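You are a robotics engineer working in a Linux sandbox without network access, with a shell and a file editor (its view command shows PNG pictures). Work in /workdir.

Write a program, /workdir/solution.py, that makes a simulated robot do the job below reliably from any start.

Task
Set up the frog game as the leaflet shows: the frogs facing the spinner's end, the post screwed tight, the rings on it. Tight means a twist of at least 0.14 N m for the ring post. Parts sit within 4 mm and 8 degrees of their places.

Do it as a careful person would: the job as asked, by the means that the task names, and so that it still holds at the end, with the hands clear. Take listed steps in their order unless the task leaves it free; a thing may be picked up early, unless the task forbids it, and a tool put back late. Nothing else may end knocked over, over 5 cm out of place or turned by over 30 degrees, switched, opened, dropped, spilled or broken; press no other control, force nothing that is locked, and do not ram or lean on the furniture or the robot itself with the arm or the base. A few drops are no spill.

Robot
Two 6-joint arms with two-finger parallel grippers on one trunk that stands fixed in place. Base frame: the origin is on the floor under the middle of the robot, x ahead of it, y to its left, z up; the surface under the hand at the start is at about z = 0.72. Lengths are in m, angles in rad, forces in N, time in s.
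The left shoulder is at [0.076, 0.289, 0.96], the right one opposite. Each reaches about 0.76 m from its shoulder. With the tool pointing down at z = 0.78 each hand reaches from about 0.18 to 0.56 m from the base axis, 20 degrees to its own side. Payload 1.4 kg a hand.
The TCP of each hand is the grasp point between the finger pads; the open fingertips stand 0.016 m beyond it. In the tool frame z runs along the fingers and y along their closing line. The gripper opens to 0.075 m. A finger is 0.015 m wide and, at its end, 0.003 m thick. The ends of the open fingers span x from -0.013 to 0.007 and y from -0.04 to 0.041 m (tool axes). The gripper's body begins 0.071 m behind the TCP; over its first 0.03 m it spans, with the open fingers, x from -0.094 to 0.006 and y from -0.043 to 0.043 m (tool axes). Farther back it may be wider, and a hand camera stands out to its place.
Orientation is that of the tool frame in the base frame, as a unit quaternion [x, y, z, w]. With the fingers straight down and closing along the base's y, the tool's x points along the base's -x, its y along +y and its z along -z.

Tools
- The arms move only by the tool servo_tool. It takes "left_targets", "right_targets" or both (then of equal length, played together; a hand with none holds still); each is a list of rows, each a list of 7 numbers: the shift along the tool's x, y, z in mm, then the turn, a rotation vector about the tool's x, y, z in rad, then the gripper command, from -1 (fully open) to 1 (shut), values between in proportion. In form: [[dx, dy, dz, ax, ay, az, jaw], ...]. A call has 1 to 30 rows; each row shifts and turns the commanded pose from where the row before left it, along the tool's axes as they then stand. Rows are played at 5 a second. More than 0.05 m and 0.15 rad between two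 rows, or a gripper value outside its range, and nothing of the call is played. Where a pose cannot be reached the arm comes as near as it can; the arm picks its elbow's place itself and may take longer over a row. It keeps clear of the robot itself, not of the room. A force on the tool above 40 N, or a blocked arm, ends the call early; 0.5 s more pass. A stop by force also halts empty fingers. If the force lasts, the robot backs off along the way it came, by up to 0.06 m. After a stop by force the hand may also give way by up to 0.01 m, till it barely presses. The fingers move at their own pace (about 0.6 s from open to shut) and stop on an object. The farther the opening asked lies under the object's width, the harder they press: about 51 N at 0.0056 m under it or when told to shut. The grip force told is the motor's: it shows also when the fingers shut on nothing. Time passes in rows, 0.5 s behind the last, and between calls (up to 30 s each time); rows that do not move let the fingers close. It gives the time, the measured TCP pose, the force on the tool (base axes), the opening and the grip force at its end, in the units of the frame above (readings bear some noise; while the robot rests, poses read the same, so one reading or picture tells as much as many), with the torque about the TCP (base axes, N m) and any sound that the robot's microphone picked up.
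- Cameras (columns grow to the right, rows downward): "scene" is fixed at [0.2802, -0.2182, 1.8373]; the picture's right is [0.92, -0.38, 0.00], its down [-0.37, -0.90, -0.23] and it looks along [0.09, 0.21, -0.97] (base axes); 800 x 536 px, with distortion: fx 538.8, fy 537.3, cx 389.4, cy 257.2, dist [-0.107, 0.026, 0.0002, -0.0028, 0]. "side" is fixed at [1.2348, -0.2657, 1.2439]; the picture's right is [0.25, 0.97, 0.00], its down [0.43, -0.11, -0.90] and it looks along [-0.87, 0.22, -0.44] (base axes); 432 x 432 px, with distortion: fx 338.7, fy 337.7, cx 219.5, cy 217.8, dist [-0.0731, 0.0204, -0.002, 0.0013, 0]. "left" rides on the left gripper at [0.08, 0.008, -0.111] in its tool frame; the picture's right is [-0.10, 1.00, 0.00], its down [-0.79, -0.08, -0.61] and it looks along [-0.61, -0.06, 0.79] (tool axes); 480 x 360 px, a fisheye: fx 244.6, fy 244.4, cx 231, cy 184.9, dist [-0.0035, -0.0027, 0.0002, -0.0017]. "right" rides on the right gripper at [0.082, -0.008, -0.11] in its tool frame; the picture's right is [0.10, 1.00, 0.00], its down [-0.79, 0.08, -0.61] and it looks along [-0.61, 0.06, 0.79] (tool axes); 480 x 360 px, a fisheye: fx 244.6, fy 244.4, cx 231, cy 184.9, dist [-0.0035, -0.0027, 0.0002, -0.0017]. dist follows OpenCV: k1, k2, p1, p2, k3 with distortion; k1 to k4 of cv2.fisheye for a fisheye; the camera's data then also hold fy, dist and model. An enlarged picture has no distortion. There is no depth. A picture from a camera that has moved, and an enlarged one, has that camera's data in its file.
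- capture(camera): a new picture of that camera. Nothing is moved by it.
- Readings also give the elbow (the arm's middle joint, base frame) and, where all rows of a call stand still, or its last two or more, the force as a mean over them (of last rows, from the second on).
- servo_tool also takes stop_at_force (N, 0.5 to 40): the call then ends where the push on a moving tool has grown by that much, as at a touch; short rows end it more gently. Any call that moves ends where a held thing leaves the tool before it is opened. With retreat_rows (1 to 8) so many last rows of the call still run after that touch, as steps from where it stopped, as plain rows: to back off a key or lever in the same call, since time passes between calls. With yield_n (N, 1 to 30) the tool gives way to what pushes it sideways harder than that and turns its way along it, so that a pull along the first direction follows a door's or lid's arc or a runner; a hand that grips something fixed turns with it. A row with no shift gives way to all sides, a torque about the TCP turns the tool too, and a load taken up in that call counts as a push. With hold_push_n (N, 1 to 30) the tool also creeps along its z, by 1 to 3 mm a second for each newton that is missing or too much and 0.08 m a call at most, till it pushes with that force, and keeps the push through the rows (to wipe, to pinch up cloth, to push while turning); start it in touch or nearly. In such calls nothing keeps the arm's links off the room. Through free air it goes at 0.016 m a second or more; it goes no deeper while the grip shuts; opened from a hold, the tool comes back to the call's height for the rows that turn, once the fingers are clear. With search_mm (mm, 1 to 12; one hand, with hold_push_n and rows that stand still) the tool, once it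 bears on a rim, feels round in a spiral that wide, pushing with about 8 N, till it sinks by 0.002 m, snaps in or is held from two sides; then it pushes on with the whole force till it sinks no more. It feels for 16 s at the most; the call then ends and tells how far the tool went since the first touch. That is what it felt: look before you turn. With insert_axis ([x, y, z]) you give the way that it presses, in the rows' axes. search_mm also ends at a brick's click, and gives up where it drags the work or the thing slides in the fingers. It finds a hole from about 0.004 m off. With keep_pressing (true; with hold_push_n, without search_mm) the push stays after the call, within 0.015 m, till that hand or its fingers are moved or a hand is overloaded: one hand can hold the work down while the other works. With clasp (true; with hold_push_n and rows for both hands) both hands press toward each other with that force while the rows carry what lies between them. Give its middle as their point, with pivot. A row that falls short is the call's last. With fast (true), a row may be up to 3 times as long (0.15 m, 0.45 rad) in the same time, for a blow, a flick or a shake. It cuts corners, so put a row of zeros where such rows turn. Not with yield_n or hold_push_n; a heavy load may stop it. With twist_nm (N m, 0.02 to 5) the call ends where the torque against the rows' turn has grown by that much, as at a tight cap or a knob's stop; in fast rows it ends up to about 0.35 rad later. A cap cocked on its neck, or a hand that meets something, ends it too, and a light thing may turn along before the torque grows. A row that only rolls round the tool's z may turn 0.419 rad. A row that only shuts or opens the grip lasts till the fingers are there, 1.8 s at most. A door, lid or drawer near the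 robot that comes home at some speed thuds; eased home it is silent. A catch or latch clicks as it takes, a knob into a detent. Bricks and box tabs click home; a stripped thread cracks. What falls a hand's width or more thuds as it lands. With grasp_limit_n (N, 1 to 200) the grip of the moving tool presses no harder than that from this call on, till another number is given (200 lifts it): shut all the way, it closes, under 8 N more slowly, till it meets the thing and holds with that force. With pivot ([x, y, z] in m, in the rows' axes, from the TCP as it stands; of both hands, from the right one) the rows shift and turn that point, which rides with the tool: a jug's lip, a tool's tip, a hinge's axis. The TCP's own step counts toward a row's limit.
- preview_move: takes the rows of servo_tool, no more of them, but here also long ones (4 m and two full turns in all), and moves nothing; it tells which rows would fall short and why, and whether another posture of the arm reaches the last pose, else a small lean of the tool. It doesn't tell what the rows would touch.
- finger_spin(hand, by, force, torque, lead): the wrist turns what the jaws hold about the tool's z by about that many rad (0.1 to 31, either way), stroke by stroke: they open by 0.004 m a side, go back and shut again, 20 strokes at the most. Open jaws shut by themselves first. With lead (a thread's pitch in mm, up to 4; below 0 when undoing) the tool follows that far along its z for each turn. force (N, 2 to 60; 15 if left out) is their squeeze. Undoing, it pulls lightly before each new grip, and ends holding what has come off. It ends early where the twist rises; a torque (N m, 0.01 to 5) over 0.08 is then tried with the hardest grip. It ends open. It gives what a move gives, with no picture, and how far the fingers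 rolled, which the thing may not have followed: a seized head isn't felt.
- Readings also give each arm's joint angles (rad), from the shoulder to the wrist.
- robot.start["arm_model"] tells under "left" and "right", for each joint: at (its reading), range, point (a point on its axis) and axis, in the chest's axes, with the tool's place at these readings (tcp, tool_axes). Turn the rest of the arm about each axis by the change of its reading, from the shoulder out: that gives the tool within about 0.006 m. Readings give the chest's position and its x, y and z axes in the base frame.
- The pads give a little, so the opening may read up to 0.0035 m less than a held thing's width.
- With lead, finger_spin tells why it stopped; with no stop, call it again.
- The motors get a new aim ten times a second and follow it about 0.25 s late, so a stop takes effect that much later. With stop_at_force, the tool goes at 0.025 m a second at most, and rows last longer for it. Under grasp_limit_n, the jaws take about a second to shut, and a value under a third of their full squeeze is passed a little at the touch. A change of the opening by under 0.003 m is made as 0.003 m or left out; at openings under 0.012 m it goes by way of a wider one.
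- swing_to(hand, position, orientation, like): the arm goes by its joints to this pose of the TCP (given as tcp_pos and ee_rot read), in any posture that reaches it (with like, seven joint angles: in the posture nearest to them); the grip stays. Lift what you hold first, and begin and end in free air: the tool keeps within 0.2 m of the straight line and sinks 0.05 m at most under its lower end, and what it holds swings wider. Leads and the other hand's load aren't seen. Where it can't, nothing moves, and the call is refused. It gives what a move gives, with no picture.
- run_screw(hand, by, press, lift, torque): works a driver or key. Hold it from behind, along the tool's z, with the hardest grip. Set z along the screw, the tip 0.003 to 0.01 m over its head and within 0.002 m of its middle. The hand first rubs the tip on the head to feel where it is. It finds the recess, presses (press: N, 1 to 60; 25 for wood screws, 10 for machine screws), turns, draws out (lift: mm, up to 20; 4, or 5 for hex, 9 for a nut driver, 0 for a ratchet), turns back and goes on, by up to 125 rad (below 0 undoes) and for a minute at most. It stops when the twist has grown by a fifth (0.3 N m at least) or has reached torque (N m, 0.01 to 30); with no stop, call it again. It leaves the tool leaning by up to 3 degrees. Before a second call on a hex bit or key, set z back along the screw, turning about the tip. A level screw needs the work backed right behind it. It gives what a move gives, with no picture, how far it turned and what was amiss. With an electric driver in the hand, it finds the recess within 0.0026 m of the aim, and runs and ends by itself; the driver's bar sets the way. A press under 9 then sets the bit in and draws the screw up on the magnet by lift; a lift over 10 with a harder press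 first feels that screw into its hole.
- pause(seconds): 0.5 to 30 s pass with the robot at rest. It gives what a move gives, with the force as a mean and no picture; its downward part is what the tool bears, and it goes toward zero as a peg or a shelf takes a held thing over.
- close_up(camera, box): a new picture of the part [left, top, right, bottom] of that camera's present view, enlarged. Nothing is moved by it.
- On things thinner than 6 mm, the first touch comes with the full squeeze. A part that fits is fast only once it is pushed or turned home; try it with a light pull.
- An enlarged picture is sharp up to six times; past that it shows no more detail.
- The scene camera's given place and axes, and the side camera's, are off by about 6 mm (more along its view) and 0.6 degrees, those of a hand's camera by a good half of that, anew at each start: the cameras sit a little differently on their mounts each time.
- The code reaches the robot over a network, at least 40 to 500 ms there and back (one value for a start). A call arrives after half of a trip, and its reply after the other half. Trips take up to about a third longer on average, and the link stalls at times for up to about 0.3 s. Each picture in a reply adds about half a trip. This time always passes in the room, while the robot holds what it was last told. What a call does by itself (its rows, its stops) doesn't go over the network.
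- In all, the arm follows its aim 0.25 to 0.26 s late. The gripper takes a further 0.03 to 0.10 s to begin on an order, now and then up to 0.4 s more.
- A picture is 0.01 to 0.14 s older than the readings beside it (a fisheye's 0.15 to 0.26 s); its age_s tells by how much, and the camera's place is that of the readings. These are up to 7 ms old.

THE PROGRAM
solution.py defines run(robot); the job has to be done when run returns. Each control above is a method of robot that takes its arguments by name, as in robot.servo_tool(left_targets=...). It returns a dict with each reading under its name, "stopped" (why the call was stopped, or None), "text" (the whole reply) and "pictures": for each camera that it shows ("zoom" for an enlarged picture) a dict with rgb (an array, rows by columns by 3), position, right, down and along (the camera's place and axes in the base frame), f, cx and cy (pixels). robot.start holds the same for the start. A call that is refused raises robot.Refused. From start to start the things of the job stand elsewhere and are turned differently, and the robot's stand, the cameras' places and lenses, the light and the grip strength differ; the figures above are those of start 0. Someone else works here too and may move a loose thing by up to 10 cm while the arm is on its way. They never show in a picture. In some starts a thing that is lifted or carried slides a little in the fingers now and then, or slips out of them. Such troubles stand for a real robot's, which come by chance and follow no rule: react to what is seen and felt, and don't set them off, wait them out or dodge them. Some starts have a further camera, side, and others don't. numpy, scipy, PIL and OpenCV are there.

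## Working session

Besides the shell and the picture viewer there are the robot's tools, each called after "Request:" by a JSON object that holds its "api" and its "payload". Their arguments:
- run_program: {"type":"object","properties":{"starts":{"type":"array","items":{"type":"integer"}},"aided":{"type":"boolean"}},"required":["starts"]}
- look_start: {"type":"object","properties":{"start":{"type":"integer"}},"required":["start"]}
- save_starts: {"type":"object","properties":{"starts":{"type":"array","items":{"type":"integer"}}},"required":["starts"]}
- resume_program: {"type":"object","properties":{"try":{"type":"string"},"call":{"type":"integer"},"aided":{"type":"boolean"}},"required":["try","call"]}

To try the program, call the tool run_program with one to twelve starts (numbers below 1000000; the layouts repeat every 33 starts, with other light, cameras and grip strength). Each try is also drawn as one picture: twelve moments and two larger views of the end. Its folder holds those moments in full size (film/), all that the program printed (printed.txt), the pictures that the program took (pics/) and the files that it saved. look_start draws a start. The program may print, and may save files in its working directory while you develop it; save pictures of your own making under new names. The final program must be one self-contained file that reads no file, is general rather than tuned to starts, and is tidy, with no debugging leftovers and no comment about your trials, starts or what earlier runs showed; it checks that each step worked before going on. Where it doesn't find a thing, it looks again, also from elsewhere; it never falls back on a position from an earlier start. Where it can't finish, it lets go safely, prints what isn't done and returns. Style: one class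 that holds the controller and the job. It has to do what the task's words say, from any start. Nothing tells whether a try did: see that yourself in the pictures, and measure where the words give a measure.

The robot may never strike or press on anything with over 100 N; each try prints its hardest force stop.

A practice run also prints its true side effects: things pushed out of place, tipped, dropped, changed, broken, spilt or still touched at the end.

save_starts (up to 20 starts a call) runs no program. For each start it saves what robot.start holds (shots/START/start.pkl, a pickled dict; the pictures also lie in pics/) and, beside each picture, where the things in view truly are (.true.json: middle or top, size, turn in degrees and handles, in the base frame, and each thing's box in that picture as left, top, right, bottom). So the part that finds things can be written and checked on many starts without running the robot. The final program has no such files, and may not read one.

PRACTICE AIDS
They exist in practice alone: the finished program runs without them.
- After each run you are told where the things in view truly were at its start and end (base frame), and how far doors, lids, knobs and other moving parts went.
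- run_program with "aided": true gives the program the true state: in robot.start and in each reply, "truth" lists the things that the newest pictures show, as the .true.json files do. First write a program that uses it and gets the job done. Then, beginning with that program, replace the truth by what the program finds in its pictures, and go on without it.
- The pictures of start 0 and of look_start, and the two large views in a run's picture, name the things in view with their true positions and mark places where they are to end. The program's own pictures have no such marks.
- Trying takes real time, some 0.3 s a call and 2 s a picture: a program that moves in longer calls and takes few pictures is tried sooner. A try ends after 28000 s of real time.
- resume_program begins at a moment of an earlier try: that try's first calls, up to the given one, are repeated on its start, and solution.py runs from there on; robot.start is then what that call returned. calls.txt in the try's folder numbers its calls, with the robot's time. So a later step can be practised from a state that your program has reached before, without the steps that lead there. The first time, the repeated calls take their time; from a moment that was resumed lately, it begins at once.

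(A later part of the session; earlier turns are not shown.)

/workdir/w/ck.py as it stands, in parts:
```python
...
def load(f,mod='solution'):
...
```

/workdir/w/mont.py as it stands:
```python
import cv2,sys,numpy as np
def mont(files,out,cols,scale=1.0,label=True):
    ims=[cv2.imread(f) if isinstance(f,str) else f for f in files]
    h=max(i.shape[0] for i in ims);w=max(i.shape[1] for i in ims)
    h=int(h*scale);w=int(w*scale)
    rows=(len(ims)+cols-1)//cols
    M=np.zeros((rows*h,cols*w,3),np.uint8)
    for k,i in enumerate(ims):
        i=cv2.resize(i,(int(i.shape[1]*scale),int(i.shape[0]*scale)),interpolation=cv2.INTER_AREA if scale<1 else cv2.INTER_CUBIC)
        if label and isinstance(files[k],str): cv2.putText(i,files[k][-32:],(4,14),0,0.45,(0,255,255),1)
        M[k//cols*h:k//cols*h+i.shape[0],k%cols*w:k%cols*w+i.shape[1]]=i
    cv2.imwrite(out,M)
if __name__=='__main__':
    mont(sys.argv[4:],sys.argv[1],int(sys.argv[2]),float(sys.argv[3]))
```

```bash
cd /workdir && sed -n 240,278p src/h_handle.py; cat src/e_kinds.py
```

```text
                break
        thing.lost = True
        self.let_go(arm, T)

    # ------------------------------------------------------------ bringing the tray within reach

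    def strain(self, T, picks):
        """How hard the boards are to put in with the tray at T, given the cost of each grip at the rack."""
        total = 0.0
        for name, base, place in (step for step in STEPS if step[0] in BOARDS):
            kind, least = self.kinds[name], np.inf
            goals = shift(z=0.025) @ T @ (DECK if base == 'deck' else np.eye(4)) @ place @ kind.symmetry
            for arm, costs in zip(self.arms, picks[name]):
                tools = goals[:, None] @ kind.grips[np.isfinite(costs)]
                room = self.joints(arm, tools)[1]
                least = np.min(costs[np.isfinite(costs)] + 2 * (1 + tools[..., 2, 2]) + 0.2 / np.maximum(room, 0.1)
                               + 20 * np.maximum(0.1 - room, 0), initial=least)
            total += np.clip(least - EASY, 0, 30)
        return total

    def plan_drag(self):
        """The pull at one of its walls that helps the most and leaves the tray near its place; None if none helps."""
        tray, kind, maps = self.tray, self.tray.kind, self.maps([self.tray])
        picks = {name: np.min([self.rate_picks(board, self.maps([board])) for board in self.loose(name)], axis=0)
                 for name in BOARDS}
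        best, grabs = Record(cost=self.strain(tray.T, picks) - 0.6, way=None), self.rate_picks(tray, maps)
        pads, rim = np.round(kind.grips[:, :3] @ np.r_[PAD * MM, 1], 4), kind.model.rows[:, :3] * (1, 1, 0)
        for point in np.unique(pads, axis=0) if best.cost > 0 else ():
            costs = np.where((pads == point).all(1), grabs, np.inf)
            side, grip = np.unravel_index(np.argmin(costs), costs.shape)
            for S in turns(Z, 24) if costs.min() < 5 else ():
                places = [tray.T]
                for length in np.arange(1, 8) * 0.01:
                    places.append(dragged(places[-1], point, 0.01 * S[:3, 0]))
                    moved = gap(self.home, places[-1])
                    if (np.linalg.norm(moved[:2]) > 0.038 or abs(moved[5]) > 20 * DEG
                            or headroom(maps, apply(places[-1], rim))[1].min() < -MM):
                        break
                    cost = self.strain(places[-1], picks) + 0.1 * costs.min() + 8 * length
# ---------------------------------------------------------------- kinds of parts: symmetry, rests and grips

ROUGH = 5.0  # the cost of a rough grip, which is above that of all others


def turns(axis, count):
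    return [spin(axis * 2 * np.pi * k / count) for k in range(count)]


def grips(place, closing, width, tilts, down=-Z, floor=None, cost=0.0, spare=16, depth=PAD[2]):
    """Tool poses that pinch a part at place (mm), tilted about the closing line by degrees toward the camera.

    With floor, the lowest corner of the fingertips is put at that height. spare is the extra opening.
    """
    found = []
    for y, tilt in itertools.product((closing, -closing), tilts):
        axes = np.array([np.cross(y, down), y, down]).T @ turn(-Y * tilt * DEG)
        at = np.asarray(place, float) - axes[:, 2] * depth
        if floor is not None:
            at[2] = floor - (TIP_CORNERS @ axes[2]).min()
        found.append((pose(at * MM, axes), width * MM, min(width + spare, 75) * MM, cost))
    return found


def rough_grips(model, rest, floors):
    """Pinches from any side at a resting part, which then settles between the pads: good for fetching it only."""
    corners = apply(rest, model.corners) / MM
    middle = (corners.min(0) + corners.max(0)) / 2
    widths = [(S[:3, 0], 2 * np.abs((corners - middle) @ S[:3, 0]).max()) for S in turns(Z, 24)[:12]]
    return [(inverse(rest) @ T, *more) for closing, width in widths if width < 64 for k, floor in enumerate(floors)
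            for T, *more in grips(middle, closing, width, (2, 10, 18, 26, *range(32, 61, 4)), floor=floor,
                                  cost=ROUGH + k, spare=12)]


def outside(model, points):
    """How far points lie outside a model's solids, at the least."""
    return np.maximum.reduceat(points @ model.planes[:, :3].T + model.planes[:, 3], model.starts, axis=1).min(1)


def lying(model, vector):
    """The pose of a model that is turned by a vector in degrees and then laid on the level z = 0."""
    R = turn(vector * DEG)
    lows = [middle @ R[2] - np.linalg.norm(R[2] @ axes) for middle, axes, _ in model.eggs]
    return pose(-Z * min([*lows, *model.corners @ R[2]]), R)


def make_kind(name, model, stuff, holds=(), symmetry=(np.eye(4),), rests=None, falls=(), known=0.6, floors=()):
    """A kind of part. It may be set down in its rests; once it has fallen, it may also lie turned by one of falls.

    Grips in which the hand would run into the part itself are left out.
    """
    hands = [hand_points(hand) for hand in HANDS]
    rests = rests or [shift(z=-model.low[2])]
    holds = [hold for hold in holds if not any(
        np.any(outside(model, apply(hold[0], hand.points + hand.opening * hold[1]))
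               < np.where(hand.opening.any(1), -0.8 * MM, 4 * MM)) for hand in hands)]
    holds += rough_grips(model, rests[0], floors)
    columns = [np.array(column) for column in zip(*holds)] or [()] * 4
    middle = (model.low + model.high) / 2
    skin = np.r_[model.corners, model.rows[:, :3]]
    skin = skin[np.unique(np.round(skin / (np.ptp(skin, axis=0).max() / 14)), axis=0, return_index=True)[1]]
    feet = model.corners * X if name == 'spinner' else model.corners[model.corners[:, 2] < model.low[2] + MM]
    return Record(name=name, model=model, stuff=stuff, symmetry=np.array(symmetry), rests=rests, middle=middle,
                  falls=[lying(model, fall) for fall in falls], skin=skin, feet=feet, known=known, face=Y * (name in BOARDS),
                  radius=np.linalg.norm((model.corners - middle)[:, :2], axis=1).max(),
                  grips=columns[0], widths=columns[1], openings=columns[2], costs=columns[3])


def alike(kind, A, B):
    """Whether a part is turned the same way at two poses, but for its symmetry."""
    return np.einsum('kij,ij->k', (A @ kind.symmetry)[:, :3, :3], B[:3, :3]).max() > 2.99


def resting(kind, T, floor=TABLE, view=None):
    """The pose near T in which a part rests on a level floor; with a view, on the same line of sight."""
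    rests = kind.rests + kind.falls
    ups = np.array([rest[2, :3] for rest in rests])
    downs = (T @ kind.symmetry)[:, 2, :3]
    k, r = np.unravel_index(np.argmax(downs @ ups.T), (len(downs), len(ups)))
    level = spin(Z * heading(T @ kind.symmetry[k] @ inverse(rests[r]))) @ rests[r]
    middle = apply(level, kind.middle)
    place = np.r_[apply(T, kind.middle)[:2], floor + middle[2]]
    return pose((on_level(view, apply(T, kind.middle), place[2]) if view else place) - middle) @ level


def dragged(T, point, way):
    """Where the tray at T goes when one of its points is dragged some way over the table."""
    for _ in range(2):
        place = apply(T, point)
        lever = (place - T[:3, 3]) * (1, 1, 0)
        T = pose(place + way / 2) @ spin(np.cross(lever, way / 2) / (lever @ lever + 0.13 ** 2)) @ pose(-place) @ T
    return T


def make_kinds():
    tilts, steep = range(-30, 81, 8), [s * tilt for s in (1, -1) for tilt in (*range(40, 71, 6), *range(80, 151, 14))]
    tops = {'divider': [(x, 34) for x in range(-75, 76, 25)],
            'side board': [(-52, 30), (-30, 38), (-5, 47), (20, 57), (45, 63)],
            'back board': [(s * x, z) for s in (1, -1) for x, z in ((10, 102), (40, 97), (62, 88), (73, 72))]}
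    kinds = [make_kind(name, shape(board_pieces(name)), BOARDS[name][1],
                       [g for x, z in places for g in grips((x, 0, z), Y, 6, tilts, cost=(x / 90) ** 2)],
                       turns(Z, 1 if name == 'side board' else 2)) for name, places in tops.items()]
    for name, width, depth in (('large frog', 44, 50), ('small frog', 30, 34)):
        kinds.append(make_kind(name, frog_shape(width, depth), 'brass',
                               grips((0, width / 5, 0), X, width, tilts, floor=6.8, depth=6)
                               + grips((0, 0, 0), Y, depth, tilts, floor=6, cost=1.5)
                               + grips((0, width / 6, 12), X, width, steep, cost=3)
                               + grips((0, -width / 5, 6), X, width, steep, cost=3.5, depth=11)
                               + grips((0, 0, 6), Y, depth, steep, cost=3, depth=11),
                               falls=(100 * Y, -100 * Y, 90 * X, -106 * X, -122 * X), floors=(6.8, 12 + width / 5)))
    kinds += [
        make_kind('leg', shape(leg_pieces()), 'wood',
                  [g for axis in (X, Y) for g in grips((0, 0, 56), axis, 18, tilts)]
                  + [g for axis in (X, Y) for z in (15, 40, 65) for g in grips((0, 0, z), axis, 18, steep, cost=3, spare=12)],
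                  turns(Z, 4),
                  [np.eye(4), at(0, 0, 9) @ spin(Y * 90 * DEG)]),
        make_kind('spinner', spinner_shape(), 'steel', grips((0, 0, 0), X, 54, range(0, 360, 10), spare=14),
                  [a @ b for a in turns(X, 4) for b in turns(Z, 2)], known=0.5, floors=[3]),
        make_kind('ring', ring_shape(), 'brass',
                  [g for S in turns(Z, 24)[:12] for g in grips((0, 0, 0), S[:3, 0], 29, (*range(-24, 33, 8), 38, 43, 47, 50),
                                                              floor=0.8)],
                  turns(Z, 24)),
        make_kind('post', post_shape(), 'steel',
                  [g for S in turns(Z, 24)[:12]
                   for z, cost, spare, depth in ((26, 0, 16, 12.5), (48, 0, 16, 12.5), (26, ROUGH, 9, 14.3))
                   for g in grips((0, 0, z), S[:3, 0], 12, range(-140, 141, 10), cost=cost, spare=spare, depth=depth)]
                  + [g for S in turns(Z, 24) for g in grips((0, 0, 31.5), Z, 63, [0], S[:3, 0], cost=2.5, depth=12.5)]
                  + [g for S in turns(Z, 6)[:3] for g in grips((0, 0, 0), S[:3, 0], 24, (-26, -19, -12, -4, 32, 38, 44),
                                                              floor=5, cost=3, spare=10)],
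                  turns(Z, 6), [at(0, 0, 13.6) @ spin(Y * 97.5 * DEG), np.eye(4)], floors=[2.5]),
        make_kind('deck', deck_shape(), 'green', grips((0, -48, 11), X, 45, tilts)),
        make_kind('tray', tray_shape(), 'wood',
                  [g for x in (-116, 116) for y in (-48, 0, 48) for g in grips((x, y, 26), X, 8, tilts)]
                  + [g for x in (-66, 0, 66) for g in grips((x, -96, 26), Y, 8, tilts)], rests=[shift(z=2 * MM)]),
        make_kind('stand', stand_shape(), 'pale'),
        make_kind('rack', shape(rack_pieces()), 'pale'),
        make_kind('full rack', shape(rack_pieces() + [p for name, y in RACKED for p in board_pieces(name, y, 6)]), 'pale'),
        make_kind('leg rack', shape(leg_rack_pieces()), 'pale', symmetry=turns(Z, 2)),
        make_kind('full leg rack', shape(leg_rack_pieces() + [p for x in LEG_SLOTS for p in leg_pieces(x, 5)]), 'pale')]
    return {kind.name: kind for kind in kinds}


def at(x, y, z, yaw=0):
    return pose(np.array([x, y, z]) * MM, turn(Z * yaw * DEG))


DECK = at(0, 0, 91)
SMALL_PARTS = ('post', 'large frog', 'small frog', 'spinner', 'ring')

# The leaflet's steps: the part, what it goes on, and its place there.
STEPS = ([('divider', 'tray', at(x, 0, 8, 90)) for x in (-32, 32)]
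         + [('leg', 'tray', at(x, y, 8)) for x, y in CORNERS]
         + [('post', 'tray', at(*STUD)), ('deck', 'tray', DECK), ('large frog', 'deck', at(0, 36, 0))]
         + [('small frog', 'deck', at(x, 40, 0)) for x in (-60, 60)]
         + [('spinner', 'deck', at(0, -48, 18.4)), ('back board', 'deck', at(0, 85, 0))]
         + [('side board', 'deck', at(x, 0, 0, 90)) for x in (-103, 103)]
         + [('ring', 'tray', at(*STUD + Z * (13.4 + 9 * k))) for k in range(4)])

STROKE, REGRIP, EASY = 1.0, 2.5, 3.8
SNUG, TIGHT = 0.055, 0.22  # N m over the twist that is felt while the post runs free
HOVER, LET_GO = 35 * MM, 10 * MM

# How a part enters its socket: the depth and half of its foot in mm, its lean along x and y and its skew in degrees.
ENTRIES = {'divider': (28, (91, 3), (1.6, 20), 0.7), 'back board': (20, (85, 3), (1.8, 20), 0.7),
           'side board': (12, (65, 3), (2.2, 20), 0.9), 'leg': (28, (9, 9), (9, 8), 0),
           'large frog': (6, (22, 25), (4, 3), 0), 'small frog': (6, (15, 17), (6, 4), 0)}

# How a part is lowered: the height in mm at which it meets its mate, the push in N, and the stir along x and y.
LOWERINGS = {'post': (11, 1.3, (1.3, 1.3)), 'deck': (15, 1.6, (1.6, 1.6)), 'spinner': (19, 0.7, (0.9, 0.4)),
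             'ring': (16, 0.7, (0.7, 0.7))}


# ---------------------------------------------------------------- heights over the table

CELL = 2 * MM
MAP_LOW, MAP_SIZE = np.array([0.0, -0.8]), np.array([500, 800])
BERTHS = (2 * MM, 5 * MM, 11 * MM)


def relief(model, T):
    """The top of a model at T: the first map cell under it and the heights from there on."""
    corners = apply(T, model.corners)
    first = np.clip(((corners[:, :2].min(0) - MAP_LOW) / CELL).astype(int) - 1, 0, MAP_SIZE - 1)
    last = np.clip(((corners[:, :2].max(0) - MAP_LOW) / CELL).astype(int) + 2, first + 1, MAP_SIZE)
    grid = np.stack(np.meshgrid(*map(np.arange, first, last), indexing='ij'), -1)
    back = inverse(T)
    feet = apply(back, np.c_[(grid.reshape(-1, 2) + 0.5) * CELL + MAP_LOW, np.zeros(grid.size // 2)])
    up = back[:3, 2]
    rate = model.planes[:, :3] @ up + 1e-9
    cut = -(feet @ model.planes[:, :3].T + model.planes[:, 3] - 0.3 * MM) / rate
    enter = np.maximum.reduceat(np.where(rate < 0, cut, 0), model.starts, axis=1)
    leave = np.minimum.reduceat(np.where(rate > 0, cut, 2), model.starts, axis=1)
    top = np.where(enter < leave, leave, 0).max(1)
    for middle, axes, _ in model.eggs:
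        p, d = np.linalg.solve(axes, (feet - middle).T).T, np.linalg.solve(axes, up)
        root = (p @ d) ** 2 - (d @ d) * (np.sum(p * p, 1) - 1)
        top = np.maximum(top, np.where(root > 0, (np.sqrt(np.abs(root)) - p @ d) / (d @ d), 0))
    return first, top.reshape(grid.shape[:2]).astype(np.float32)


def height_maps(reliefs):
    """Heights of all things, widened by each of the BERTHS."""
    heights = np.full(MAP_SIZE, TABLE, np.float32)
    for (i, j), top in reliefs:
        part = heights[i:i + top.shape[0], j:j + top.shape[1]]
        np.maximum(part, top, out=part)
    sizes = [2 * int(round(berth / CELL + 0.01)) + 1 for berth in BERTHS]
    return [cv2.dilate(heights, cv2.getStructuringElement(cv2.MORPH_ELLIPSE, (n, n))) for n in sizes]


def headroom(maps, points):
    """How far points lie over each of the height maps."""
    cells = np.clip(((points[..., :2] - MAP_LOW) / CELL).astype(int), 0, MAP_SIZE - 1)
    index = cells[..., 0] * MAP_SIZE[1] + cells[..., 1]
    return np.array([points[..., 2] - heights.ravel()[index] for heights in maps])
```

```bash
cd /workdir && cat src/g_look.py
```

```text
    # ------------------------------------------------------------ looking

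    def shoot(self, arm, points):
        """An enlarged picture of these points, by an arm's camera or, with no arm, by the scene camera."""
        name = arm.hand if arm else 'scene'
        camera = self.tool(arm) @ arm.mount if arm else self.scene
        reply = self.robot.close_up(camera=name, box=zoom_box(self.lenses[name], apply(inverse(camera), points)))
        return make_view(reply['pictures']['zoom'], camera)

    def add(self, name, T, lost=False, rack=None):
        """Takes a thing, and the name of its rack, into the books; for one that is lost, T is where to begin looking."""
        kind = self.kinds[name]
        self.things.append(Record(kind=kind, T=T, lost=lost, fallen=False, placed=name == 'tray', rack=rack, relief=None,
                                  wear={hand: np.zeros(len(kind.grips)) for hand in HANDS}))
        return self.things[-1]

    def standing(self, without=()):
        """The things whose places are known and that no hand holds."""
        without = [id(thing) for thing in (*without, *[arm.held for arm in self.arms])]
        return [thing for thing in self.things if not thing.lost and id(thing) not in without]

    def missing(self):
        return [thing for thing in self.things if thing.lost]

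    def screens(self, arm, without=()):
        """All that may hide something from a camera."""
        found = [(thing.kind.model, thing.T) for thing in self.standing(without)]
        for one in self.arms if arm else ():
            if one is arm or not one.parked:
                found.append((fingers_shape(round(max(one.width, 0) / MM * 2) / 2), self.tool(one)))
                if one.held and not any(one.held is thing for thing in without):
                    found.append((one.held.kind.model, self.tool(one) @ one.grip))
        return found

    def update(self, thing, seen, about):
        """Shifts and turns a thing on its level to where a point of it was seen; the game or a rack moves as one."""
        before, after = apply(thing.T, about), apply(seen, about)
        change = shift(*after[:2]) @ spin(Z * turn_of(seen @ thing.T.T)[2]) @ shift(*-before[:2])
        for other in self.things:
            if other is thing or (thing.placed and other.placed) or (thing.rack and other.rack == thing.rack):
                other.T = change @ other.T

    def locate(self, arm, view, thing, reach):
        """Fits a standing thing: where it is thought to be or, if that suits less well, within reach of there."""
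        kind = thing.kind
        screens = self.screens(arm, [thing])
        height, tilt = (0.8, 0.3) if thing.placed else (1.5, 0.8)
        step = 1.0 if kind.name == 'ring' else np.degrees(0.005 / kind.radius)
        trust = spread((3, 3, height), (tilt, tilt, step / 2))
        fit = refine(view, kind.model, thing.T, thing.T, in_frame(trust, thing.T), screens, (6, 4, 2.5, 1.4, 0.8))
        if fit.support < 0.88:
            count = int(min(reach / 0.008, 180 / step))
            guesses = turned(thing.T, step * np.arange(-count, count + 1), kind.middle)
            moved = hunt(view, kind.model, guesses, reach, trust, screens, step)
            fit = moved if moved.support > fit.support + 0.02 else fit
        fit.good = fit.support > kind.known and fit.count > 25
        self.note('locate ' + kind.name, view, kind.model, fit, screens, off=gap(thing.T, fit.T) / ([MM] * 3 + [DEG] * 3))
        return fit

    def insist(self, arm, view, thing, reach):
        """The pose at which an arm sees a thing; the thing counts as lost if it is not seen."""
        fit = self.locate(arm, view, thing, reach)
        if not fit.good:
            thing.lost = True
            raise RuntimeError(f'the {thing.kind.name} is not seen where it was')
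        return fit.T

    def see_base(self, arm, view, base, sure=True):
        """The pose at which an arm sees the tray or the deck; the deck stands in for a tray that it hides."""
        shown = base
        if self.deck.placed and len(seen_edges(view, base.kind.model, base.T, self.screens(arm, [base])).uv) < 120:
            shown = self.deck
        if sure:
            return self.insist(arm, view, shown, 0.015) @ inverse(shown.T) @ base.T
        fit = self.locate(arm, view, shown, 0.015)
        return fit.T @ inverse(shown.T) @ base.T if fit.good else base.T

    def find_large(self, view, name, middle, height, yaw, model=None, without=()):
        """Finds a large thing in the scene camera's overview: first about where it is looked for, then all over."""
        model, screens = model or self.kinds[name].model, self.screens(None, without)
        for places, angles in (([(0, -0.1), (0, 0.1)], np.arange(-25, 26, 5)),
                               (itertools.product((-0.12, 0.12), (-0.45, -0.15, 0.15, 0.45)), np.arange(0, 360, 5))):
            guesses = [T for place in places for T in turned(pose((*np.add(middle, place), height)), yaw + angles)]
            fit = hunt(view, model, guesses, 0.17, spread((30, 30, 8), (0.6, 0.6, 8)), screens, 5)
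            if fit.support > 0.42:
                close = self.shoot(None, around(apply(fit.T, model.corners), 0.03))
                fit = refine(close, model, fit.T, fit.T, spread((10, 10, 8), (0.6, 0.6, 2)), screens, (6, 4, 2, 1.3, 0.8))
                if fit.support > 0.55:
                    return upright(pose(on_level(close, fit.T[:3, 3], height), fit.T[:3, :3]))
        raise RuntimeError(f'the {name} was not found')

    def overview(self):
        for arm in self.arms:
            self.park(arm)
        return self.shoot(None, np.array(list(itertools.product((0.22, 0.7), (-0.45, 0.58), [TABLE]))))

    def survey(self):
        """Finds the tray, the deck and the two racks with what stands in them."""
        view = self.overview()
        self.tray = self.add('tray', self.find_large(view, 'tray', (0.48, 0.05), TABLE + 2 * MM, -90))
        self.home, middle = self.tray.T, self.tray.T[:2, 3]
        T = self.find_large(view, 'deck', middle + (0, 0.3), TABLE + 30 * MM, -90)
        self.deck = self.add('deck', T, rack='stand')
        self.add('stand', T, rack='stand')
        T = self.find_large(view, 'full rack', middle + (0.05, -0.25), TABLE, 0)
        for name, y, z in [('rack', 0, 0)] + [(name, y, 6) for name, y in RACKED]:
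            self.add(name, T @ at(0, y, z), rack='rack')
        T = self.find_large(view, 'full leg rack', middle + (-0.15, 0.27), TABLE, -90)
        for name, x, z in [('leg rack', 0, 0)] + [('leg', x, 5) for x in LEG_SLOTS]:
            self.add(name, T @ at(x, 0, z), rack='leg rack')
        for name in (name for name, _, _ in STEPS if name in SMALL_PARTS):
            self.add(name, pose((*middle - (0.05, 0.27), TABLE)), lost=True)

    def find_moved(self, group):
        """Finds a large thing anew, or a rack with what stands in it; gives whether it has moved."""
        first, old = group[0], group[0].T
        model = first.kind.model if len(group) == 1 else shape(
            [block(apply(inverse(old) @ thing.T, hull) / MM, thing.kind.stuff, pitch=3)
             for thing in group for hull in thing.kind.model.hulls[:None if thing is first else 1]])
        T = self.find_large(self.overview(), first.kind.name, old[:2, 3], old[2, 3], heading(old) / DEG, model,
                            [thing for thing in self.things if thing.placed and first.placed] + group)
        self.update(first, T, np.zeros(3))
        return np.abs(apply(T, model.corners) - apply(old, model.corners)).max() > 0.015

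    def find_again(self, thing):
        """Looks for a lost thing: where it was, from another side, then round about."""
        skin = apply(thing.T, thing.kind.skin)
        arm = self.go_and_see(skin, max(0.24, 2 * thing.kind.radius), [arm for arm in self.arms if not arm.held],
                              avoid=[(self.tool(arm) @ arm.mount)[:3, 3] for arm in self.arms],
                              face=thing.T[:3, :3] @ thing.kind.face)
        if arm:
            view = self.shoot(arm, around(skin, 0.11))
            fit = self.locate(arm, view, thing, 0.03)
            if fit.good and not self.overlaps(thing.kind, fit.T, [t for t in self.things if t.placed and thing.placed]):
                self.update(thing, fit.T, thing.kind.middle)
                thing.lost = False
                return
        if thing is self.tray or thing is self.deck:
            self.find_moved([self.deck if self.deck.placed else thing])
            thing.lost = False
            return
        if thing.rack and self.find_moved([other for other in self.things if other.rack == thing.rack]):
            thing.lost = False
            return
        thing.placed, thing.rack, thing.fallen = False, None, True
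        if arm:
            self.spot(view, self.screens(arm))
        if thing.lost:
            self.search_scene(thing.T[:2, 3])
            self.search_by_hand(thing.T[:2, 3])

    def spot(self, view, screens):
        """Finds the lost things that a picture shows loose on the table."""
        for stuff in sorted({thing.kind.stuff for thing in self.missing()}):
            radii = [thing.kind.radius for thing in self.missing() if thing.kind.stuff == stuff]
            for ray in seeds(view, stuff, max(min(radii), 0.018), screens)[:4 + len(radii)]:
                best, enough = None, 0.68
                for thing in {thing.kind.name: thing for thing in self.missing()}.values():
                    kind = thing.kind
                    if kind.stuff == stuff and (best is None or best[1].support < enough):
                        fit = self.fit_on_table(view, kind, kind.rests + kind.falls * thing.fallen, ray, screens)
                        if fit.share > 0.45 and fit.support > kind.known + 0.3 * (1 - fit.share) and (
                                best is None or fit.support > best[1].support):
                            best = thing, fit
                if best and not self.overlaps(best[0].kind, best[1].T):
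                    thing, fit = best
                    thing.T, thing.lost = resting(thing.kind, fit.T, view=view), False
                    screens = screens + [(thing.kind.model, thing.T)]
                    self.note('spot ' + thing.kind.name, view, thing.kind.model, fit, at=thing.T[:3, 3] / MM)

    def overlaps(self, kind, T, without=()):
        """Whether a thing at T would take up the room of one that is known."""
        core = apply(T, kind.middle + 0.6 * (kind.skin - kind.middle))
        return any(np.mean(outside(model, apply(inverse(U), core)) < -0.8 * MM) > 0.15
                   for model, U in self.screens(None, without))

    def fit_on_table(self, view, kind, rests, ray, screens):
        """The best fit of a kind, in any of these rests and turned any way, about where a ray meets the table."""
        fits = []
        for rest in rests:
            middle = apply(rest, kind.middle)
            place = on_level(view, view.camera[:3, 3] + ray, TABLE + middle[2])
            if not framed(view, place, 0.02):
                return NO_FIT
            period = next((a for a in (15, 60, 90, 180) if alike(kind, rest, spin(Z * a * DEG) @ rest)), 360)
            step = period / np.ceil(period * DEG * kind.radius / 0.007)
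            guesses = turned(pose(place - middle) @ rest, np.arange(0, period, step), kind.middle)
            fits.append(hunt(view, kind.model, guesses, 0.02, spread((10, 10, 4), (1.5, 1.5, 10)), screens, step))
        return max(fits, key=lambda fit: fit.support)

    def open_spots(self, focus):
        """Spots all over the free part of the table, and how far each is from the focus."""
        spots = np.array(list(itertools.product(np.arange(0.2, 0.77, 0.02), np.arange(-0.56, 0.6, 0.02), [TABLE + 0.01])))
        spots = spots[headroom(self.maps(), spots)[2] > 0]
        return spots, np.linalg.norm(spots[:, :2] - focus, axis=1)

    def search_scene(self, focus):
        """Looks for the lost things by the scene camera, from the focus outward."""
        for arm in self.arms:
            self.park(arm)
        spots, far = self.open_spots(focus)
        left = np.ones(len(spots), bool)
        while self.missing() and np.count_nonzero(left & (far < 0.36)) > 8:
            middle = spots[left & (np.linalg.norm(spots - spots[left][np.argmin(far[left])], axis=1) < 0.2)].mean(0)
            view = self.shoot(None, around(middle, 0.17))
            self.note('search', view)
            self.spot(view, self.screens(None))
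            left &= ~framed(view, spots, 0.035) & (np.linalg.norm(spots - middle, axis=1) > 0.1)

    def search_by_hand(self, focus):
        """The same by the hands' cameras, first where the scene camera cannot see."""
        spots, far = self.open_spots(focus)
        for left in (~self.in_sight(spots, self.scene[:3, 3]) & (far < 0.45), np.ones(len(spots), bool)):
            for _ in range(6):
                if self.missing() and left.any():
                    crowd = (np.linalg.norm(spots[left, None] - spots[left], axis=2) < 0.07).sum(1)
                    middle = spots[left][np.argmax(crowd * (1 - far[left]))]
                    left = left & (np.linalg.norm(spots - middle, axis=1) > 0.05)
                    arm = self.go_and_see(around(middle, 0.04), 0.28)
                    if arm:
                        view = self.shoot(arm, around(middle, 0.15))
                        self.note('search', view)
                        self.spot(view, self.screens(arm))
                        left &= ~(framed(view, spots, 0.035) & self.in_sight(spots, view.camera[:3, 3]))

    def in_sight(self, points, eye, without=()):
        seen = np.ones(len(points), bool)
        for model, T in self.screens(None, without):
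            seen &= ~hidden(model, apply(inverse(T), points), apply(inverse(T), eye), 2 * MM)
        return seen

    def go_and_see(self, points, distance, arms=None, without=(), avoid=(), face=np.zeros(3), beside=None):
        """Takes a hand's camera to where it sees most of these points, and a face with that normal; gives that arm.

        The other arm makes way, unless its hand's points are given as beside: then this one keeps to its own side.
        """
        options = []
        for arm in arms or self.arms:
            tools, joints = self.viewpoints(arm, points.mean(0), (distance, 1.25 * distance))
            sights = tools[:, :3, :3] @ SIGHT
            costs = (0.3 * np.abs(joints - arm.q).max(1) + 3 * (1 + sights[:, 2]) + 0.5 * arm.parked
                     + 10 * np.maximum(0.5 - np.abs(sights @ face), 0))
            if beside is not None:
                reach = SIDE[arm.hand] * (tools[:, 1, :3] @ arm.body.points.T + tools[:, 1, 3:])
                costs[reach.min(1) < np.max(SIDE[arm.hand] * np.r_[beside, points][:, 1]) + 0.03] = np.inf
            for k in np.argsort(costs)[:min(60, np.isfinite(costs).sum()):2]:
                eye = (tools[k] @ arm.mount)[:3, 3]
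                unseen = 1 - self.in_sight(points, eye, without).mean()
                again = sum(np.linalg.norm(eye - old) < 0.08 for old in avoid)
                options.append((costs[k] + 6 * unseen + 3 * again, len(options), arm, tools[k]))
        if options:
            _, _, arm, tool = min(options)
            if beside is None:
                self.take_over(arm)
            self.travel(arm, tool)
            return arm

    def viewpoints(self, arm, point, distances, margin=0.03, sight=SIGHT):
        """Tool poses in free air from which a line of sight of the arm's camera meets a point, and their joints."""
        toward = point - arm_base(arm.hand)
        swing = turn(Z * np.arctan2(toward[1], toward[0]))
        tools = []
        for tilt, lean, roll in itertools.product(range(0, 61, 15), (-24, 0, 24), range(-100, 101, 25)):
            axes = swing @ turn(-Y * tilt * DEG) @ turn(X * lean * DEG) @ turn(Z * roll * DEG) @ DOWN
            tools += [pose(point - axes @ (arm.mount[:3, 3] + distance * sight), axes) for distance in distances]
        tools = np.array(tools)
        q, room = self.joints(arm, tools)
        good = (room > 0.12) & ((tools[:, :3, :3] @ sight)[:, 2] < -0.6)
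        good[good] = self.clearance(arm, tools[good], self.maps(), OPEN)[2] > margin
        return tools[good], q[good]

    def fit_mount(self, arm):
        """Finds how the hand's camera truly sits, from where it sees the fingers."""
        tool, model = self.tool(arm), fingers_shape(round(arm.width / MM * 2) / 2)
        view = self.shoot(arm, apply(tool, around(model.rows[:, :3], 0.008)))
        fits = [hunt(view, model, [pose(view.camera[:3, 2] * depth * MM) @ tool], 6 * MM, spread(3, 0.4), level=False)
                for depth in (-6, -3, 0, 3, 6)]
        fit = max(fits, key=lambda fit: fit.support)
        self.note('mount', view, model, fit, at=(inverse(fit.T) @ view.camera)[:3, 3] / MM)
        if fit.support > arm.mount_support:
            arm.mount, arm.mount_support = inverse(fit.T) @ view.camera, fit.support

    def solve_errors(self, arm, sightings):
        """Fits the joints' offsets and the pose of the arm's base to camera poses; gives each sighting's misfit."""
        errors = np.zeros(11)
        for _ in range(5):
            arm.offsets = errors[:6]
            arm.base = pose(arm_base(arm.hand) + errors[6:9], turn(np.r_[errors[9:], 0])) @ pose(-arm_base(arm.hand))
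            info = np.diag(1 / np.repeat((0.06, 0.015, 0.015), (6, 3, 2)) ** 2)
            pull, misfits = -info @ errors, []
            for q, camera in sightings:
                tool, seen = self.tool(arm, q), camera @ inverse(arm.mount)
                miss = np.r_[(seen - tool)[:3, 3], turn_of(seen @ tool.T)] / SIGHTING
                J = error_slopes(arm.hand, q + arm.offsets)
                info, pull = info + J.T @ J, pull + J.T @ miss
                misfits.append(np.linalg.norm(miss))
            errors = errors + np.linalg.solve(info, pull)
        return info, misfits

    def calibrate(self, arm):
        """Finds the errors of an arm's readings by looking at the tray from several sides."""
        self.take_over(arm)
        tray, sightings, tried = self.tray, [], []
        middle = apply(tray.T, (0, 0, 20 * MM))
        while len(tried) < 12:
            info, misfits = self.solve_errors(arm, sightings)
            if len(sightings) >= 5:
                self.note('misfits', m=np.array(misfits), off=arm.offsets * 1e3, base=gap(np.eye(4), arm.base) * 1e3)
                if max(misfits) < 5 and arm.mount_support > 0.55:
                    return
                del sightings[int(np.argmax(misfits))]
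                continue
            for_mount = bool(sightings) and arm.mount_support < 0.85
            if for_mount:
                tools, joints = self.viewpoints(arm, middle - 12 * MM * Z, (0.23, 0.26), sight=unit(-arm.mount[:3, 3]))
            else:
                tools, joints = self.viewpoints(arm, middle, (0.25, 0.3), 0.03 if sightings else 0.05)
            gains = [np.linalg.slogdet(info + J.T @ J)[1] - 0.6 * np.abs(q - arm.q).max()
                     - 9 * sum(np.abs(q - old).max() < 0.3 for old in tried)
                     for q in joints for J in [error_slopes(arm.hand, q)]]
            best = int(np.argmax(gains))
            tried.append(joints[best])
            self.travel(arm, tools[best], 52 * MM)
            if for_mount:
                self.fit_mount(arm)
            view = self.shoot(arm, apply(tray.T, tray.kind.model.corners))
            away = unit(middle - view.camera[:3, 3])
            guesses = [pose(away * depth * MM) @ T for depth in (-24, -12, 0, 12, 24) for T in turned(tray.T, range(-8, 9, 4))]
            fit = hunt(view, tray.kind.model, guesses, 0.06, spread(20, 4), self.screens(arm, [tray]), 4, level=False)
            self.note('cal', view, tray.kind.model, fit)
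            if fit.support > 0.72 and fit.share > 0.25:
                sightings.append((arm.q, tray.T @ inverse(fit.T) @ view.camera))
        raise RuntimeError(f'the {arm.hand} arm could not be calibrated')
```

```bash
cd /workdir && cat src/b_parts.py; sed -n 1,261p src/a_geom.py | grep -n "^def \|^[A-Z_]* *[,=]"
```

```text
# ---------------------------------------------------------------- the kit; x to the right, y to the back, z up

def frame(middle, inner, wall, z, stuff, **how):
    """Four walls round a rectangular opening."""
    (x, y), (a, b) = middle, np.array(inner) / 2
    return ([box((x + s * a, x + s * (a + wall)), (y - b - wall, y + b + wall), z, stuff, **how) for s in (1, -1)]
            + [box((x - a, x + a), (y + s * b, y + s * (b + wall)), z, stuff, **how) for s in (1, -1)])


CORNERS = [(-103, 83), (103, 83), (103, -83), (-103, -83)]
STUD = np.array([85, -128, 8])


def tray_shape():
    pieces = [box((-120, 120), (-100, 100), (0, 8), 'wood', pitch=4),
              box((50, 120), (-150, -100), (0, 8), 'wood', pitch=3),
              rod(STUD, STUD + 10 * Z, 2.9, 'steel', pitch=1), rim(STUD + 10.9 * Z, 2.1, 'steel', slope=1, pitch=1.3)]
    for corner in CORNERS:
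        pieces += frame(corner, (18.8, 18.8), 7.6, (8, 36), 'wood', pitch=3)
    for s in (1, -1):
        pieces += [box((s * 120, s * 112), (-66, 66), (8, 36), 'wood', pitch=4),
                   box((-86, 86), (s * 100, s * 92), (8, 36), 'wood', pitch=4)]
        pieces += [box((x, x + 5), (s * 92, s * 84), (8, 36), 'wood', pitch=2.5) for x in (-40.4, -28.6, 23.6, 35.4)]
    return shape(pieces)


def deck_shape():
    """The deck, with its top at z = 0."""
    pieces = [box((-120, 120), (-100, 100), (-8, 0), 'green', bevel=0, pitch=4), rim((0, -48, 0), -14.9, 'green')]
    pieces += [rim((x, y, 0), -4.25, 'green') for x, y in CORNERS]
    pieces += frame((0, 36), (45.2, 51.2), 3, (0, 6), 'wood', pitch=4)
    pieces += frame((0, 85), (170.8, 6.8), 4, (0, 20), 'wood', pitch=5)
    for s in (1, -1):
        pieces += [rim((s * 60, y, 0), -15.9, 'green', pitch=3) for y in (-18, -66)]
        pieces += frame((s * 60, 40), (31.2, 35.2), 3, (0, 6), 'wood', pitch=4)
        pieces += frame((s * 103, 0), (6.8, 130.8), 4, (0, 12), 'wood', pitch=5)
        xs = (s * 16.5, s * 22.5)
        pieces.append(box(xs, (-56.7, -39.3), (0, 15.4), 'brass', bevel=0.3, pitch=3))
        prong = ((3.8, 15.4), (8.7, 15.4), (8.7, 28), (6.1, 28), (3.8, 24))
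        pieces += [block([(x, -48 + t * y, z) for x in xs for y, z in prong], 'brass', bevel=0.3, pitch=3)
                   for t in (1, -1)]
    return shape(pieces)


def stand_shape():
    """What the deck lies on at first, in the deck's frame."""
    return shape([box((s * 82, s * 94), (-70, 70), (-30, -8), 'pale') for s in (1, -1)]
                 + [box((-82, 82), (15, 37), (-30, -22), 'pale')])


DIVIDER = [(-91, 0), (91, 0), (91, 44), (-91, 44)]
SIDE_BOARD = [(-65, 0), (65, 0), (65, 75), (40, 75), (-65, 36)]
BACK_BOARD = [(s * x, z) for s in (1, -1) for x, z in ((85, 0), (85, 82), (72, 96.8), (52, 106.7), (27, 113), (0, 115))]
RACKED = [('divider', 76), ('divider', 38), ('side board', 0), ('side board', -38), ('back board', -76)]
BOARDS = {'divider': (DIVIDER, 'blue'), 'side board': (SIDE_BOARD, 'red'), 'back board': (BACK_BOARD, 'yellow')}
LEG_SLOTS = (-78, -26, 26, 78)


def board_pieces(name, y=0, z=0):
    profile, stuff = BOARDS[name]
    return [block(sorted({(a, y + side, z + b) for a, b in profile for side in (-3, 3)}), stuff, pitch=2.5)]


def rack_pieces():
    return [box((-55, 55), (-90, 90), (0, 6), 'pale', pitch=4)] + [
        box((s * 43, s * 55), (y + t * 3.4, y + t * 9.2), (6, 28), 'pale', pitch=4)
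        for _, y in RACKED for s in (1, -1) for t in (1, -1)]


def leg_pieces(x=0, z=0):
    foot = np.array([x, 0, z])
    tip = np.r_[circle(foot + 87 * Z, 3.9, 12)[0], circle(foot + 90 * Z, 1.2, 12)[0]]
    return [box((x - 9, x + 9), (-9, 9), (z, z + 75), 'wood', bevel=1.1, pitch=1.5), block(tip, 'brass', edges=False),
            rod(foot + 75 * Z, foot + 87 * Z, 3.9, 'brass', pitch=1), rim(foot + 87 * Z, 3.9, 'brass', pitch=1)]


def leg_rack_pieces():
    return [box((-98, 98), (-20, 20), (0, 5), 'pale', pitch=3)] + [
        wall for x in LEG_SLOTS for wall in frame((x, 0), (21, 21), 5, (5, 20), 'pale', pitch=3)]


def frog_shape(width, depth):
    """A frog that faces -y."""
    eggs = [((0, 1.3, 10.2), (10.8, 14.1, 9), -31, 'brass'), ((0, -4.2, 25.5), (10.8, 9.4, 4), -47, 'brass'),
            ((0, -7.9, 17.4), (10.4, 9.1, 4.2), 6, 'brass'), ((0, -8.6, 21.2), (8.7, 5.2, 3.9), -10, 'mouth')]
    for s in (1, -1):
        eggs += [((s * 6.5, -2.2, 29.6), (3, 3, 3), 0, 'brass'), ((s * 11, 6.8, 5.4), (3.6, 8.3, 6.1), 18, 'brass'),
                 ((s * 9.3, -9.1, 6), (2.3, 2.3, 7.1), 0, 'brass')]
    scale = width / 30
    return shape([box((-width / 2, width / 2), (-depth / 2, depth / 2), (0, 12), 'brass', pitch=1.3)],
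                 [(np.array(middle) * scale + 12 * Z, np.array(radii) * scale, lean, stuff)
                  for middle, radii, lean, stuff in eggs])


def spinner_shape():
    """The spinner about its middle, with the axle along x."""
    paddle = np.array(list(itertools.product((-14.45, 14.45), (-13, 13), (-1, 1))))
    return shape([rod(-26 * X, 26 * X, 3, 'steel', pitch=1)]
                 + [rim(s * 27 * X, 2, 'steel', axis=s * X, slope=1, pitch=0.6) for s in (1, -1)]
                 + [block(paddle @ turn(X * s * 45 * DEG), 'steel', bevel=0.4, pitch=1.5) for s in (1, -1)])


def ring_shape():
    outer, inner = circle((0, 0, 0), 14.5, 12)[0], circle((0, 0, 1.2), 7.2, 12)[0]
    pieces = [block([*outer[[k - 1, k]], *inner[[k - 1, k]], *(outer[[k - 1, k]] + 9 * Z),
                     *(inner[[k - 1, k]] + 6.6 * Z)], 'brass', edges=False) for k in range(12)]
    for s in (1, -1):
        pieces += [rim(Z * (4.5 + s * 4.5), 14.5, 'brass', axis=s * Z, pitch=1.5),
                   rim(Z * (4.5 + s * 4.5), -8.15, 'brass', axis=s * Z, slope=1, pitch=2.5),
                   rim(Z * (4.5 + s * 3.3), -7, 'brass', axis=s * Z, pitch=1.5)]
    return shape(pieces)


def post_shape():
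    foot = circle((0, 0, 0), 13.7, 6)[0]
    tip = np.r_[circle(60 * Z, 5.7, 12)[0], circle(63 * Z, 3, 12)[0]]
    return shape([block(np.r_[foot, foot + 13.4 * Z], 'steel', bevel=0, pitch=1.2), block(tip, 'steel', edges=False),
                  rod(13.4 * Z, 60 * Z, 5.7, 'steel'), rim(60 * Z, 5.7, 'steel', pitch=1.5),
                  rim(63 * Z, 3, 'steel', slope=1)])


# ---------------------------------------------------------------- the hand; lengths in mm along the tool's axes

FINGER = [(16, 6.0, -5.0, 0.0, 2.3), (8, 6.5, -14.3, 0.1, 3.6), (-2, 7.2, -22.5, 0.35, 5.0),
          (-12, 7.9, -29.2, 0.6, 6.1), (-22, 8.6, -36.6, 0.85, 9.5), (-34, 9.4, -45.4, 1.15, 14.0),
          (-46, 10.2, -53.1, 1.45, 18.5), (-62, 11.2, -63.0, 1.85, 24.0)]
SIGHT = np.array([-0.3, 0.0, 0.954])  # a line of sight of the hand's camera that passes the fingers
PAD = np.array([0.0, 0.0, 10.0])
TIP_CORNERS = np.array([[6.0, 0.0, 16.0], [-6.0, 0.0, 16.0]])


def finger_pieces(side, gap_mm):
    """One finger as the hand's camera sees it; a row of FINGER is z, near x, far x, inner y and outer y."""
    cuts = [[(x, side * (gap_mm / 2 + y), z) for x in (near, far) for y in (inner, outer)]
            for z, near, far, inner, outer in FINGER]
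    return [block(a + b, 'black', bevel=0, pitch=1.2) for a, b in zip(cuts, cuts[1:])]


@functools.lru_cache(None)
def fingers_shape(gap_mm):
    model = shape(finger_pieces(1, gap_mm) + finger_pieces(-1, gap_mm)
                  + [box((-94, 10), (-70, 70), (-110, -63), 'black', edges=False)])
    rows, model.creases = model.rows, False
    model.rows = rows[((np.abs(rows[:, 5]) > 0.2) & (rows[:, 2] > -30 * MM)) | (rows[:, 2] > 14 * MM)]
    return model


def hand_points(hand):
    """Points round the hand (m), the way each goes as the jaws open, and the room that each wants under it."""
    rows = []
    for z in (16, 11, 5, -1, -8, -15, -22, -29, -36, -43, -50):
        share = (16 - z) / 66
        xs = np.linspace(6 + 4 * share, -6 - 88 * share, 2 + int(share * 5))
        rows += [(x, s * y, z, s, 3 * share) for s in (1, -1) for y in (0, 3 + 20 * share)
                 for x in (xs if y else xs[[0, -1]])]
    rows += [(x, y, -52, 0, 6) for x in np.linspace(12, -98, 7) for y in (-18, -6, 6, 18)]
    rows += [(x, s * y, z, 0, 6) for x in np.linspace(12, -98, 7) for s in (1, -1) for y, z in ((34, -56), (48, -62))]
    rows += [(x, y, z, 0, 6) for x in (12, -98) for y in (-46, -30, -15, 0, 15, 30, 46) for z in (-75, -100)]
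    rows += [(88 + x, 8 * SIDE[hand] + y, -117 + z, 0, 6) for y in (-14, -5, 5, 14)
             for x, z in ((19, 0), (10, 10), (0, 19), (-10, 10), (-19, 0), (10, -10), (0, -19))]
    rows += [(x, 8 * SIDE[hand] + y, -110, 0, 6) for x in range(0, 70, 11) for y in (-5, 5)]
    rows += [(*p, 0, 6) for z, radius in ((-135, 42), (-175, 60)) for p in circle((-44, 0, z), radius, 14)[0]]
    rows = np.array(rows, float)
    return Record(points=rows[:, :3] * MM, opening=np.outer(rows[:, 3] / 2, Y), margin=rows[:, 4] * MM)


12:MM = 0.001
13:DEG = np.pi / 180
14:X, Y, Z = np.eye(3)
15:TABLE = 0.72
20:def turn(vector):
25:def turn_of(matrix):
29:def pose(place=(0, 0, 0), axes=None):
37:def shift(x=0.0, y=0.0, z=0.0):
41:def spin(vector):
45:def inverse(T):
49:def apply(T, points):
53:def nudge(T, step):
58:def gap(A, B):
64:def blend(A, B, share):
68:def unit(v):
72:def cross(a, b):
76:def wrap(angle, period=2 * np.pi):
80:def heading(T):
84:def upright(T):
88:def wrench(force, point=(0, 0, 0)):
92:def around(points, margin):
99:def edge_rows(points, along, side_a, side_b, radius, stuff):
107:def spaced(a, b, pitch):
114:def block(corners, stuff, bevel=0.6, pitch=2.0, edges=True):
133:def box(x, y, z, stuff, **how):
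137:def circle(middle, radius, count, axis=Z, phase=0.0):
144:def rim(middle, radius, stuff, axis=Z, slope=0.0, bevel=0.0, pitch=2.0):
153:def rod(a, b, radius, stuff, pitch=1.5):
162:def shape(pieces, eggs=()):
196:def passes(model, points, eye, margin):
203:def hidden(model, points, eye, margin):
226:def outline(model, eye):
260:STUFFS = ['wood', 'pale', 'green', 'blue', 'red', 'yellow', 'brass', 'mouth', 'steel', 'black', 'paper']
```

```bash
cd /workdir && grep -E "TROUBLE|REPLY" runs/045*/trace.txt | tail -12; python3 - <<'E'
import pickle,glob
L=pickle.load(open(glob.glob('runs/045*/log.pkl')[0],'rb'))
for e in L:
    if e['reply'].get('stopped'):
        print(e['n'],e['call'],e['reply']['text'][:900]);print()
        break
E
grep -l preview_move dev/*.py w/*.py old/* -r | head; python3 w/mont.py /tmp/m.png 2 1.6 start0/pics/000_side.png start0/pics/000_scene.png
```

```text
[357] REPLY stopped in row 8 (right hand): the held thing left the tool; the commanded pose is now the measured one []
[358 754s] TROUBLE the right arm was stopped: stopped in row 8 (right hand): the held thing left the tool; the commanded pose is now the measured one 
[403] REPLY stopped in row 24 (right hand): the arm was blocked (arm near the robot's body); the commanded pose is now the measured one []
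[404 858s] TROUBLE the right arm was stopped: stopped in row 24 (right hand): the arm was blocked (arm near the robot's body); the commanded pose is now the measured one 
[407 867s] TROUBLE the right arm was stopped: out of reach 
[410 873s] TROUBLE the right arm was stopped: out of reach 
[413 879s] TROUBLE the right arm was stopped: out of reach 
[416 886s] TROUBLE the right arm was stopped: out of reach 
357 servo_tool clock: 753.2
left_tcp_pos: [0.1479, 0.5054, 1.0147]
left_ee_rot: [-0.53, 0.841, 0.075, 0.078]
left_contact_force: [0.1, -0.1, -0.7]
left_moment: [0.03, 0.0, 0.03]
left_gripper_width: 0.0549
left_grip_force: 0.1
left_joint angles: [-1.133, -0.204, 0.0, 1.855, 1.278, 1.613, -0.012]
left_elbow: [0.0459, 0.2699, 1.218]
right_tcp_pos: [0.4006, -0.0177, 0.9087]
right_ee_rot: [-0.377, 0.884, 0.095, 0.26]
right_contact_force: [2.3, 1.3, 0.2]
right_moment: [0.02, 0.03, 0.02]
right_gripper_width: 0.0
right_grip_force: 41.0
right_joint angles: [0.691, 0.347, 0.0, 1.756, 0.478, 1.539, -0.106]
right_elbow: [0.1449, -0.23, 1.2079]
right joints allow a turn about the tool's z of: [2.269, -1.92]
chest position: [0.0001, 0.0, 0.9599]
chest axes: [[1.0, 0.0, 0.0], [0.0, 1.0, 0.0], [0.0, 0.0, 1.0]]
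stopped in row 8 (right hand): the held thing left the tool; the commanded pose is now the measured one

dev/p6.py
```

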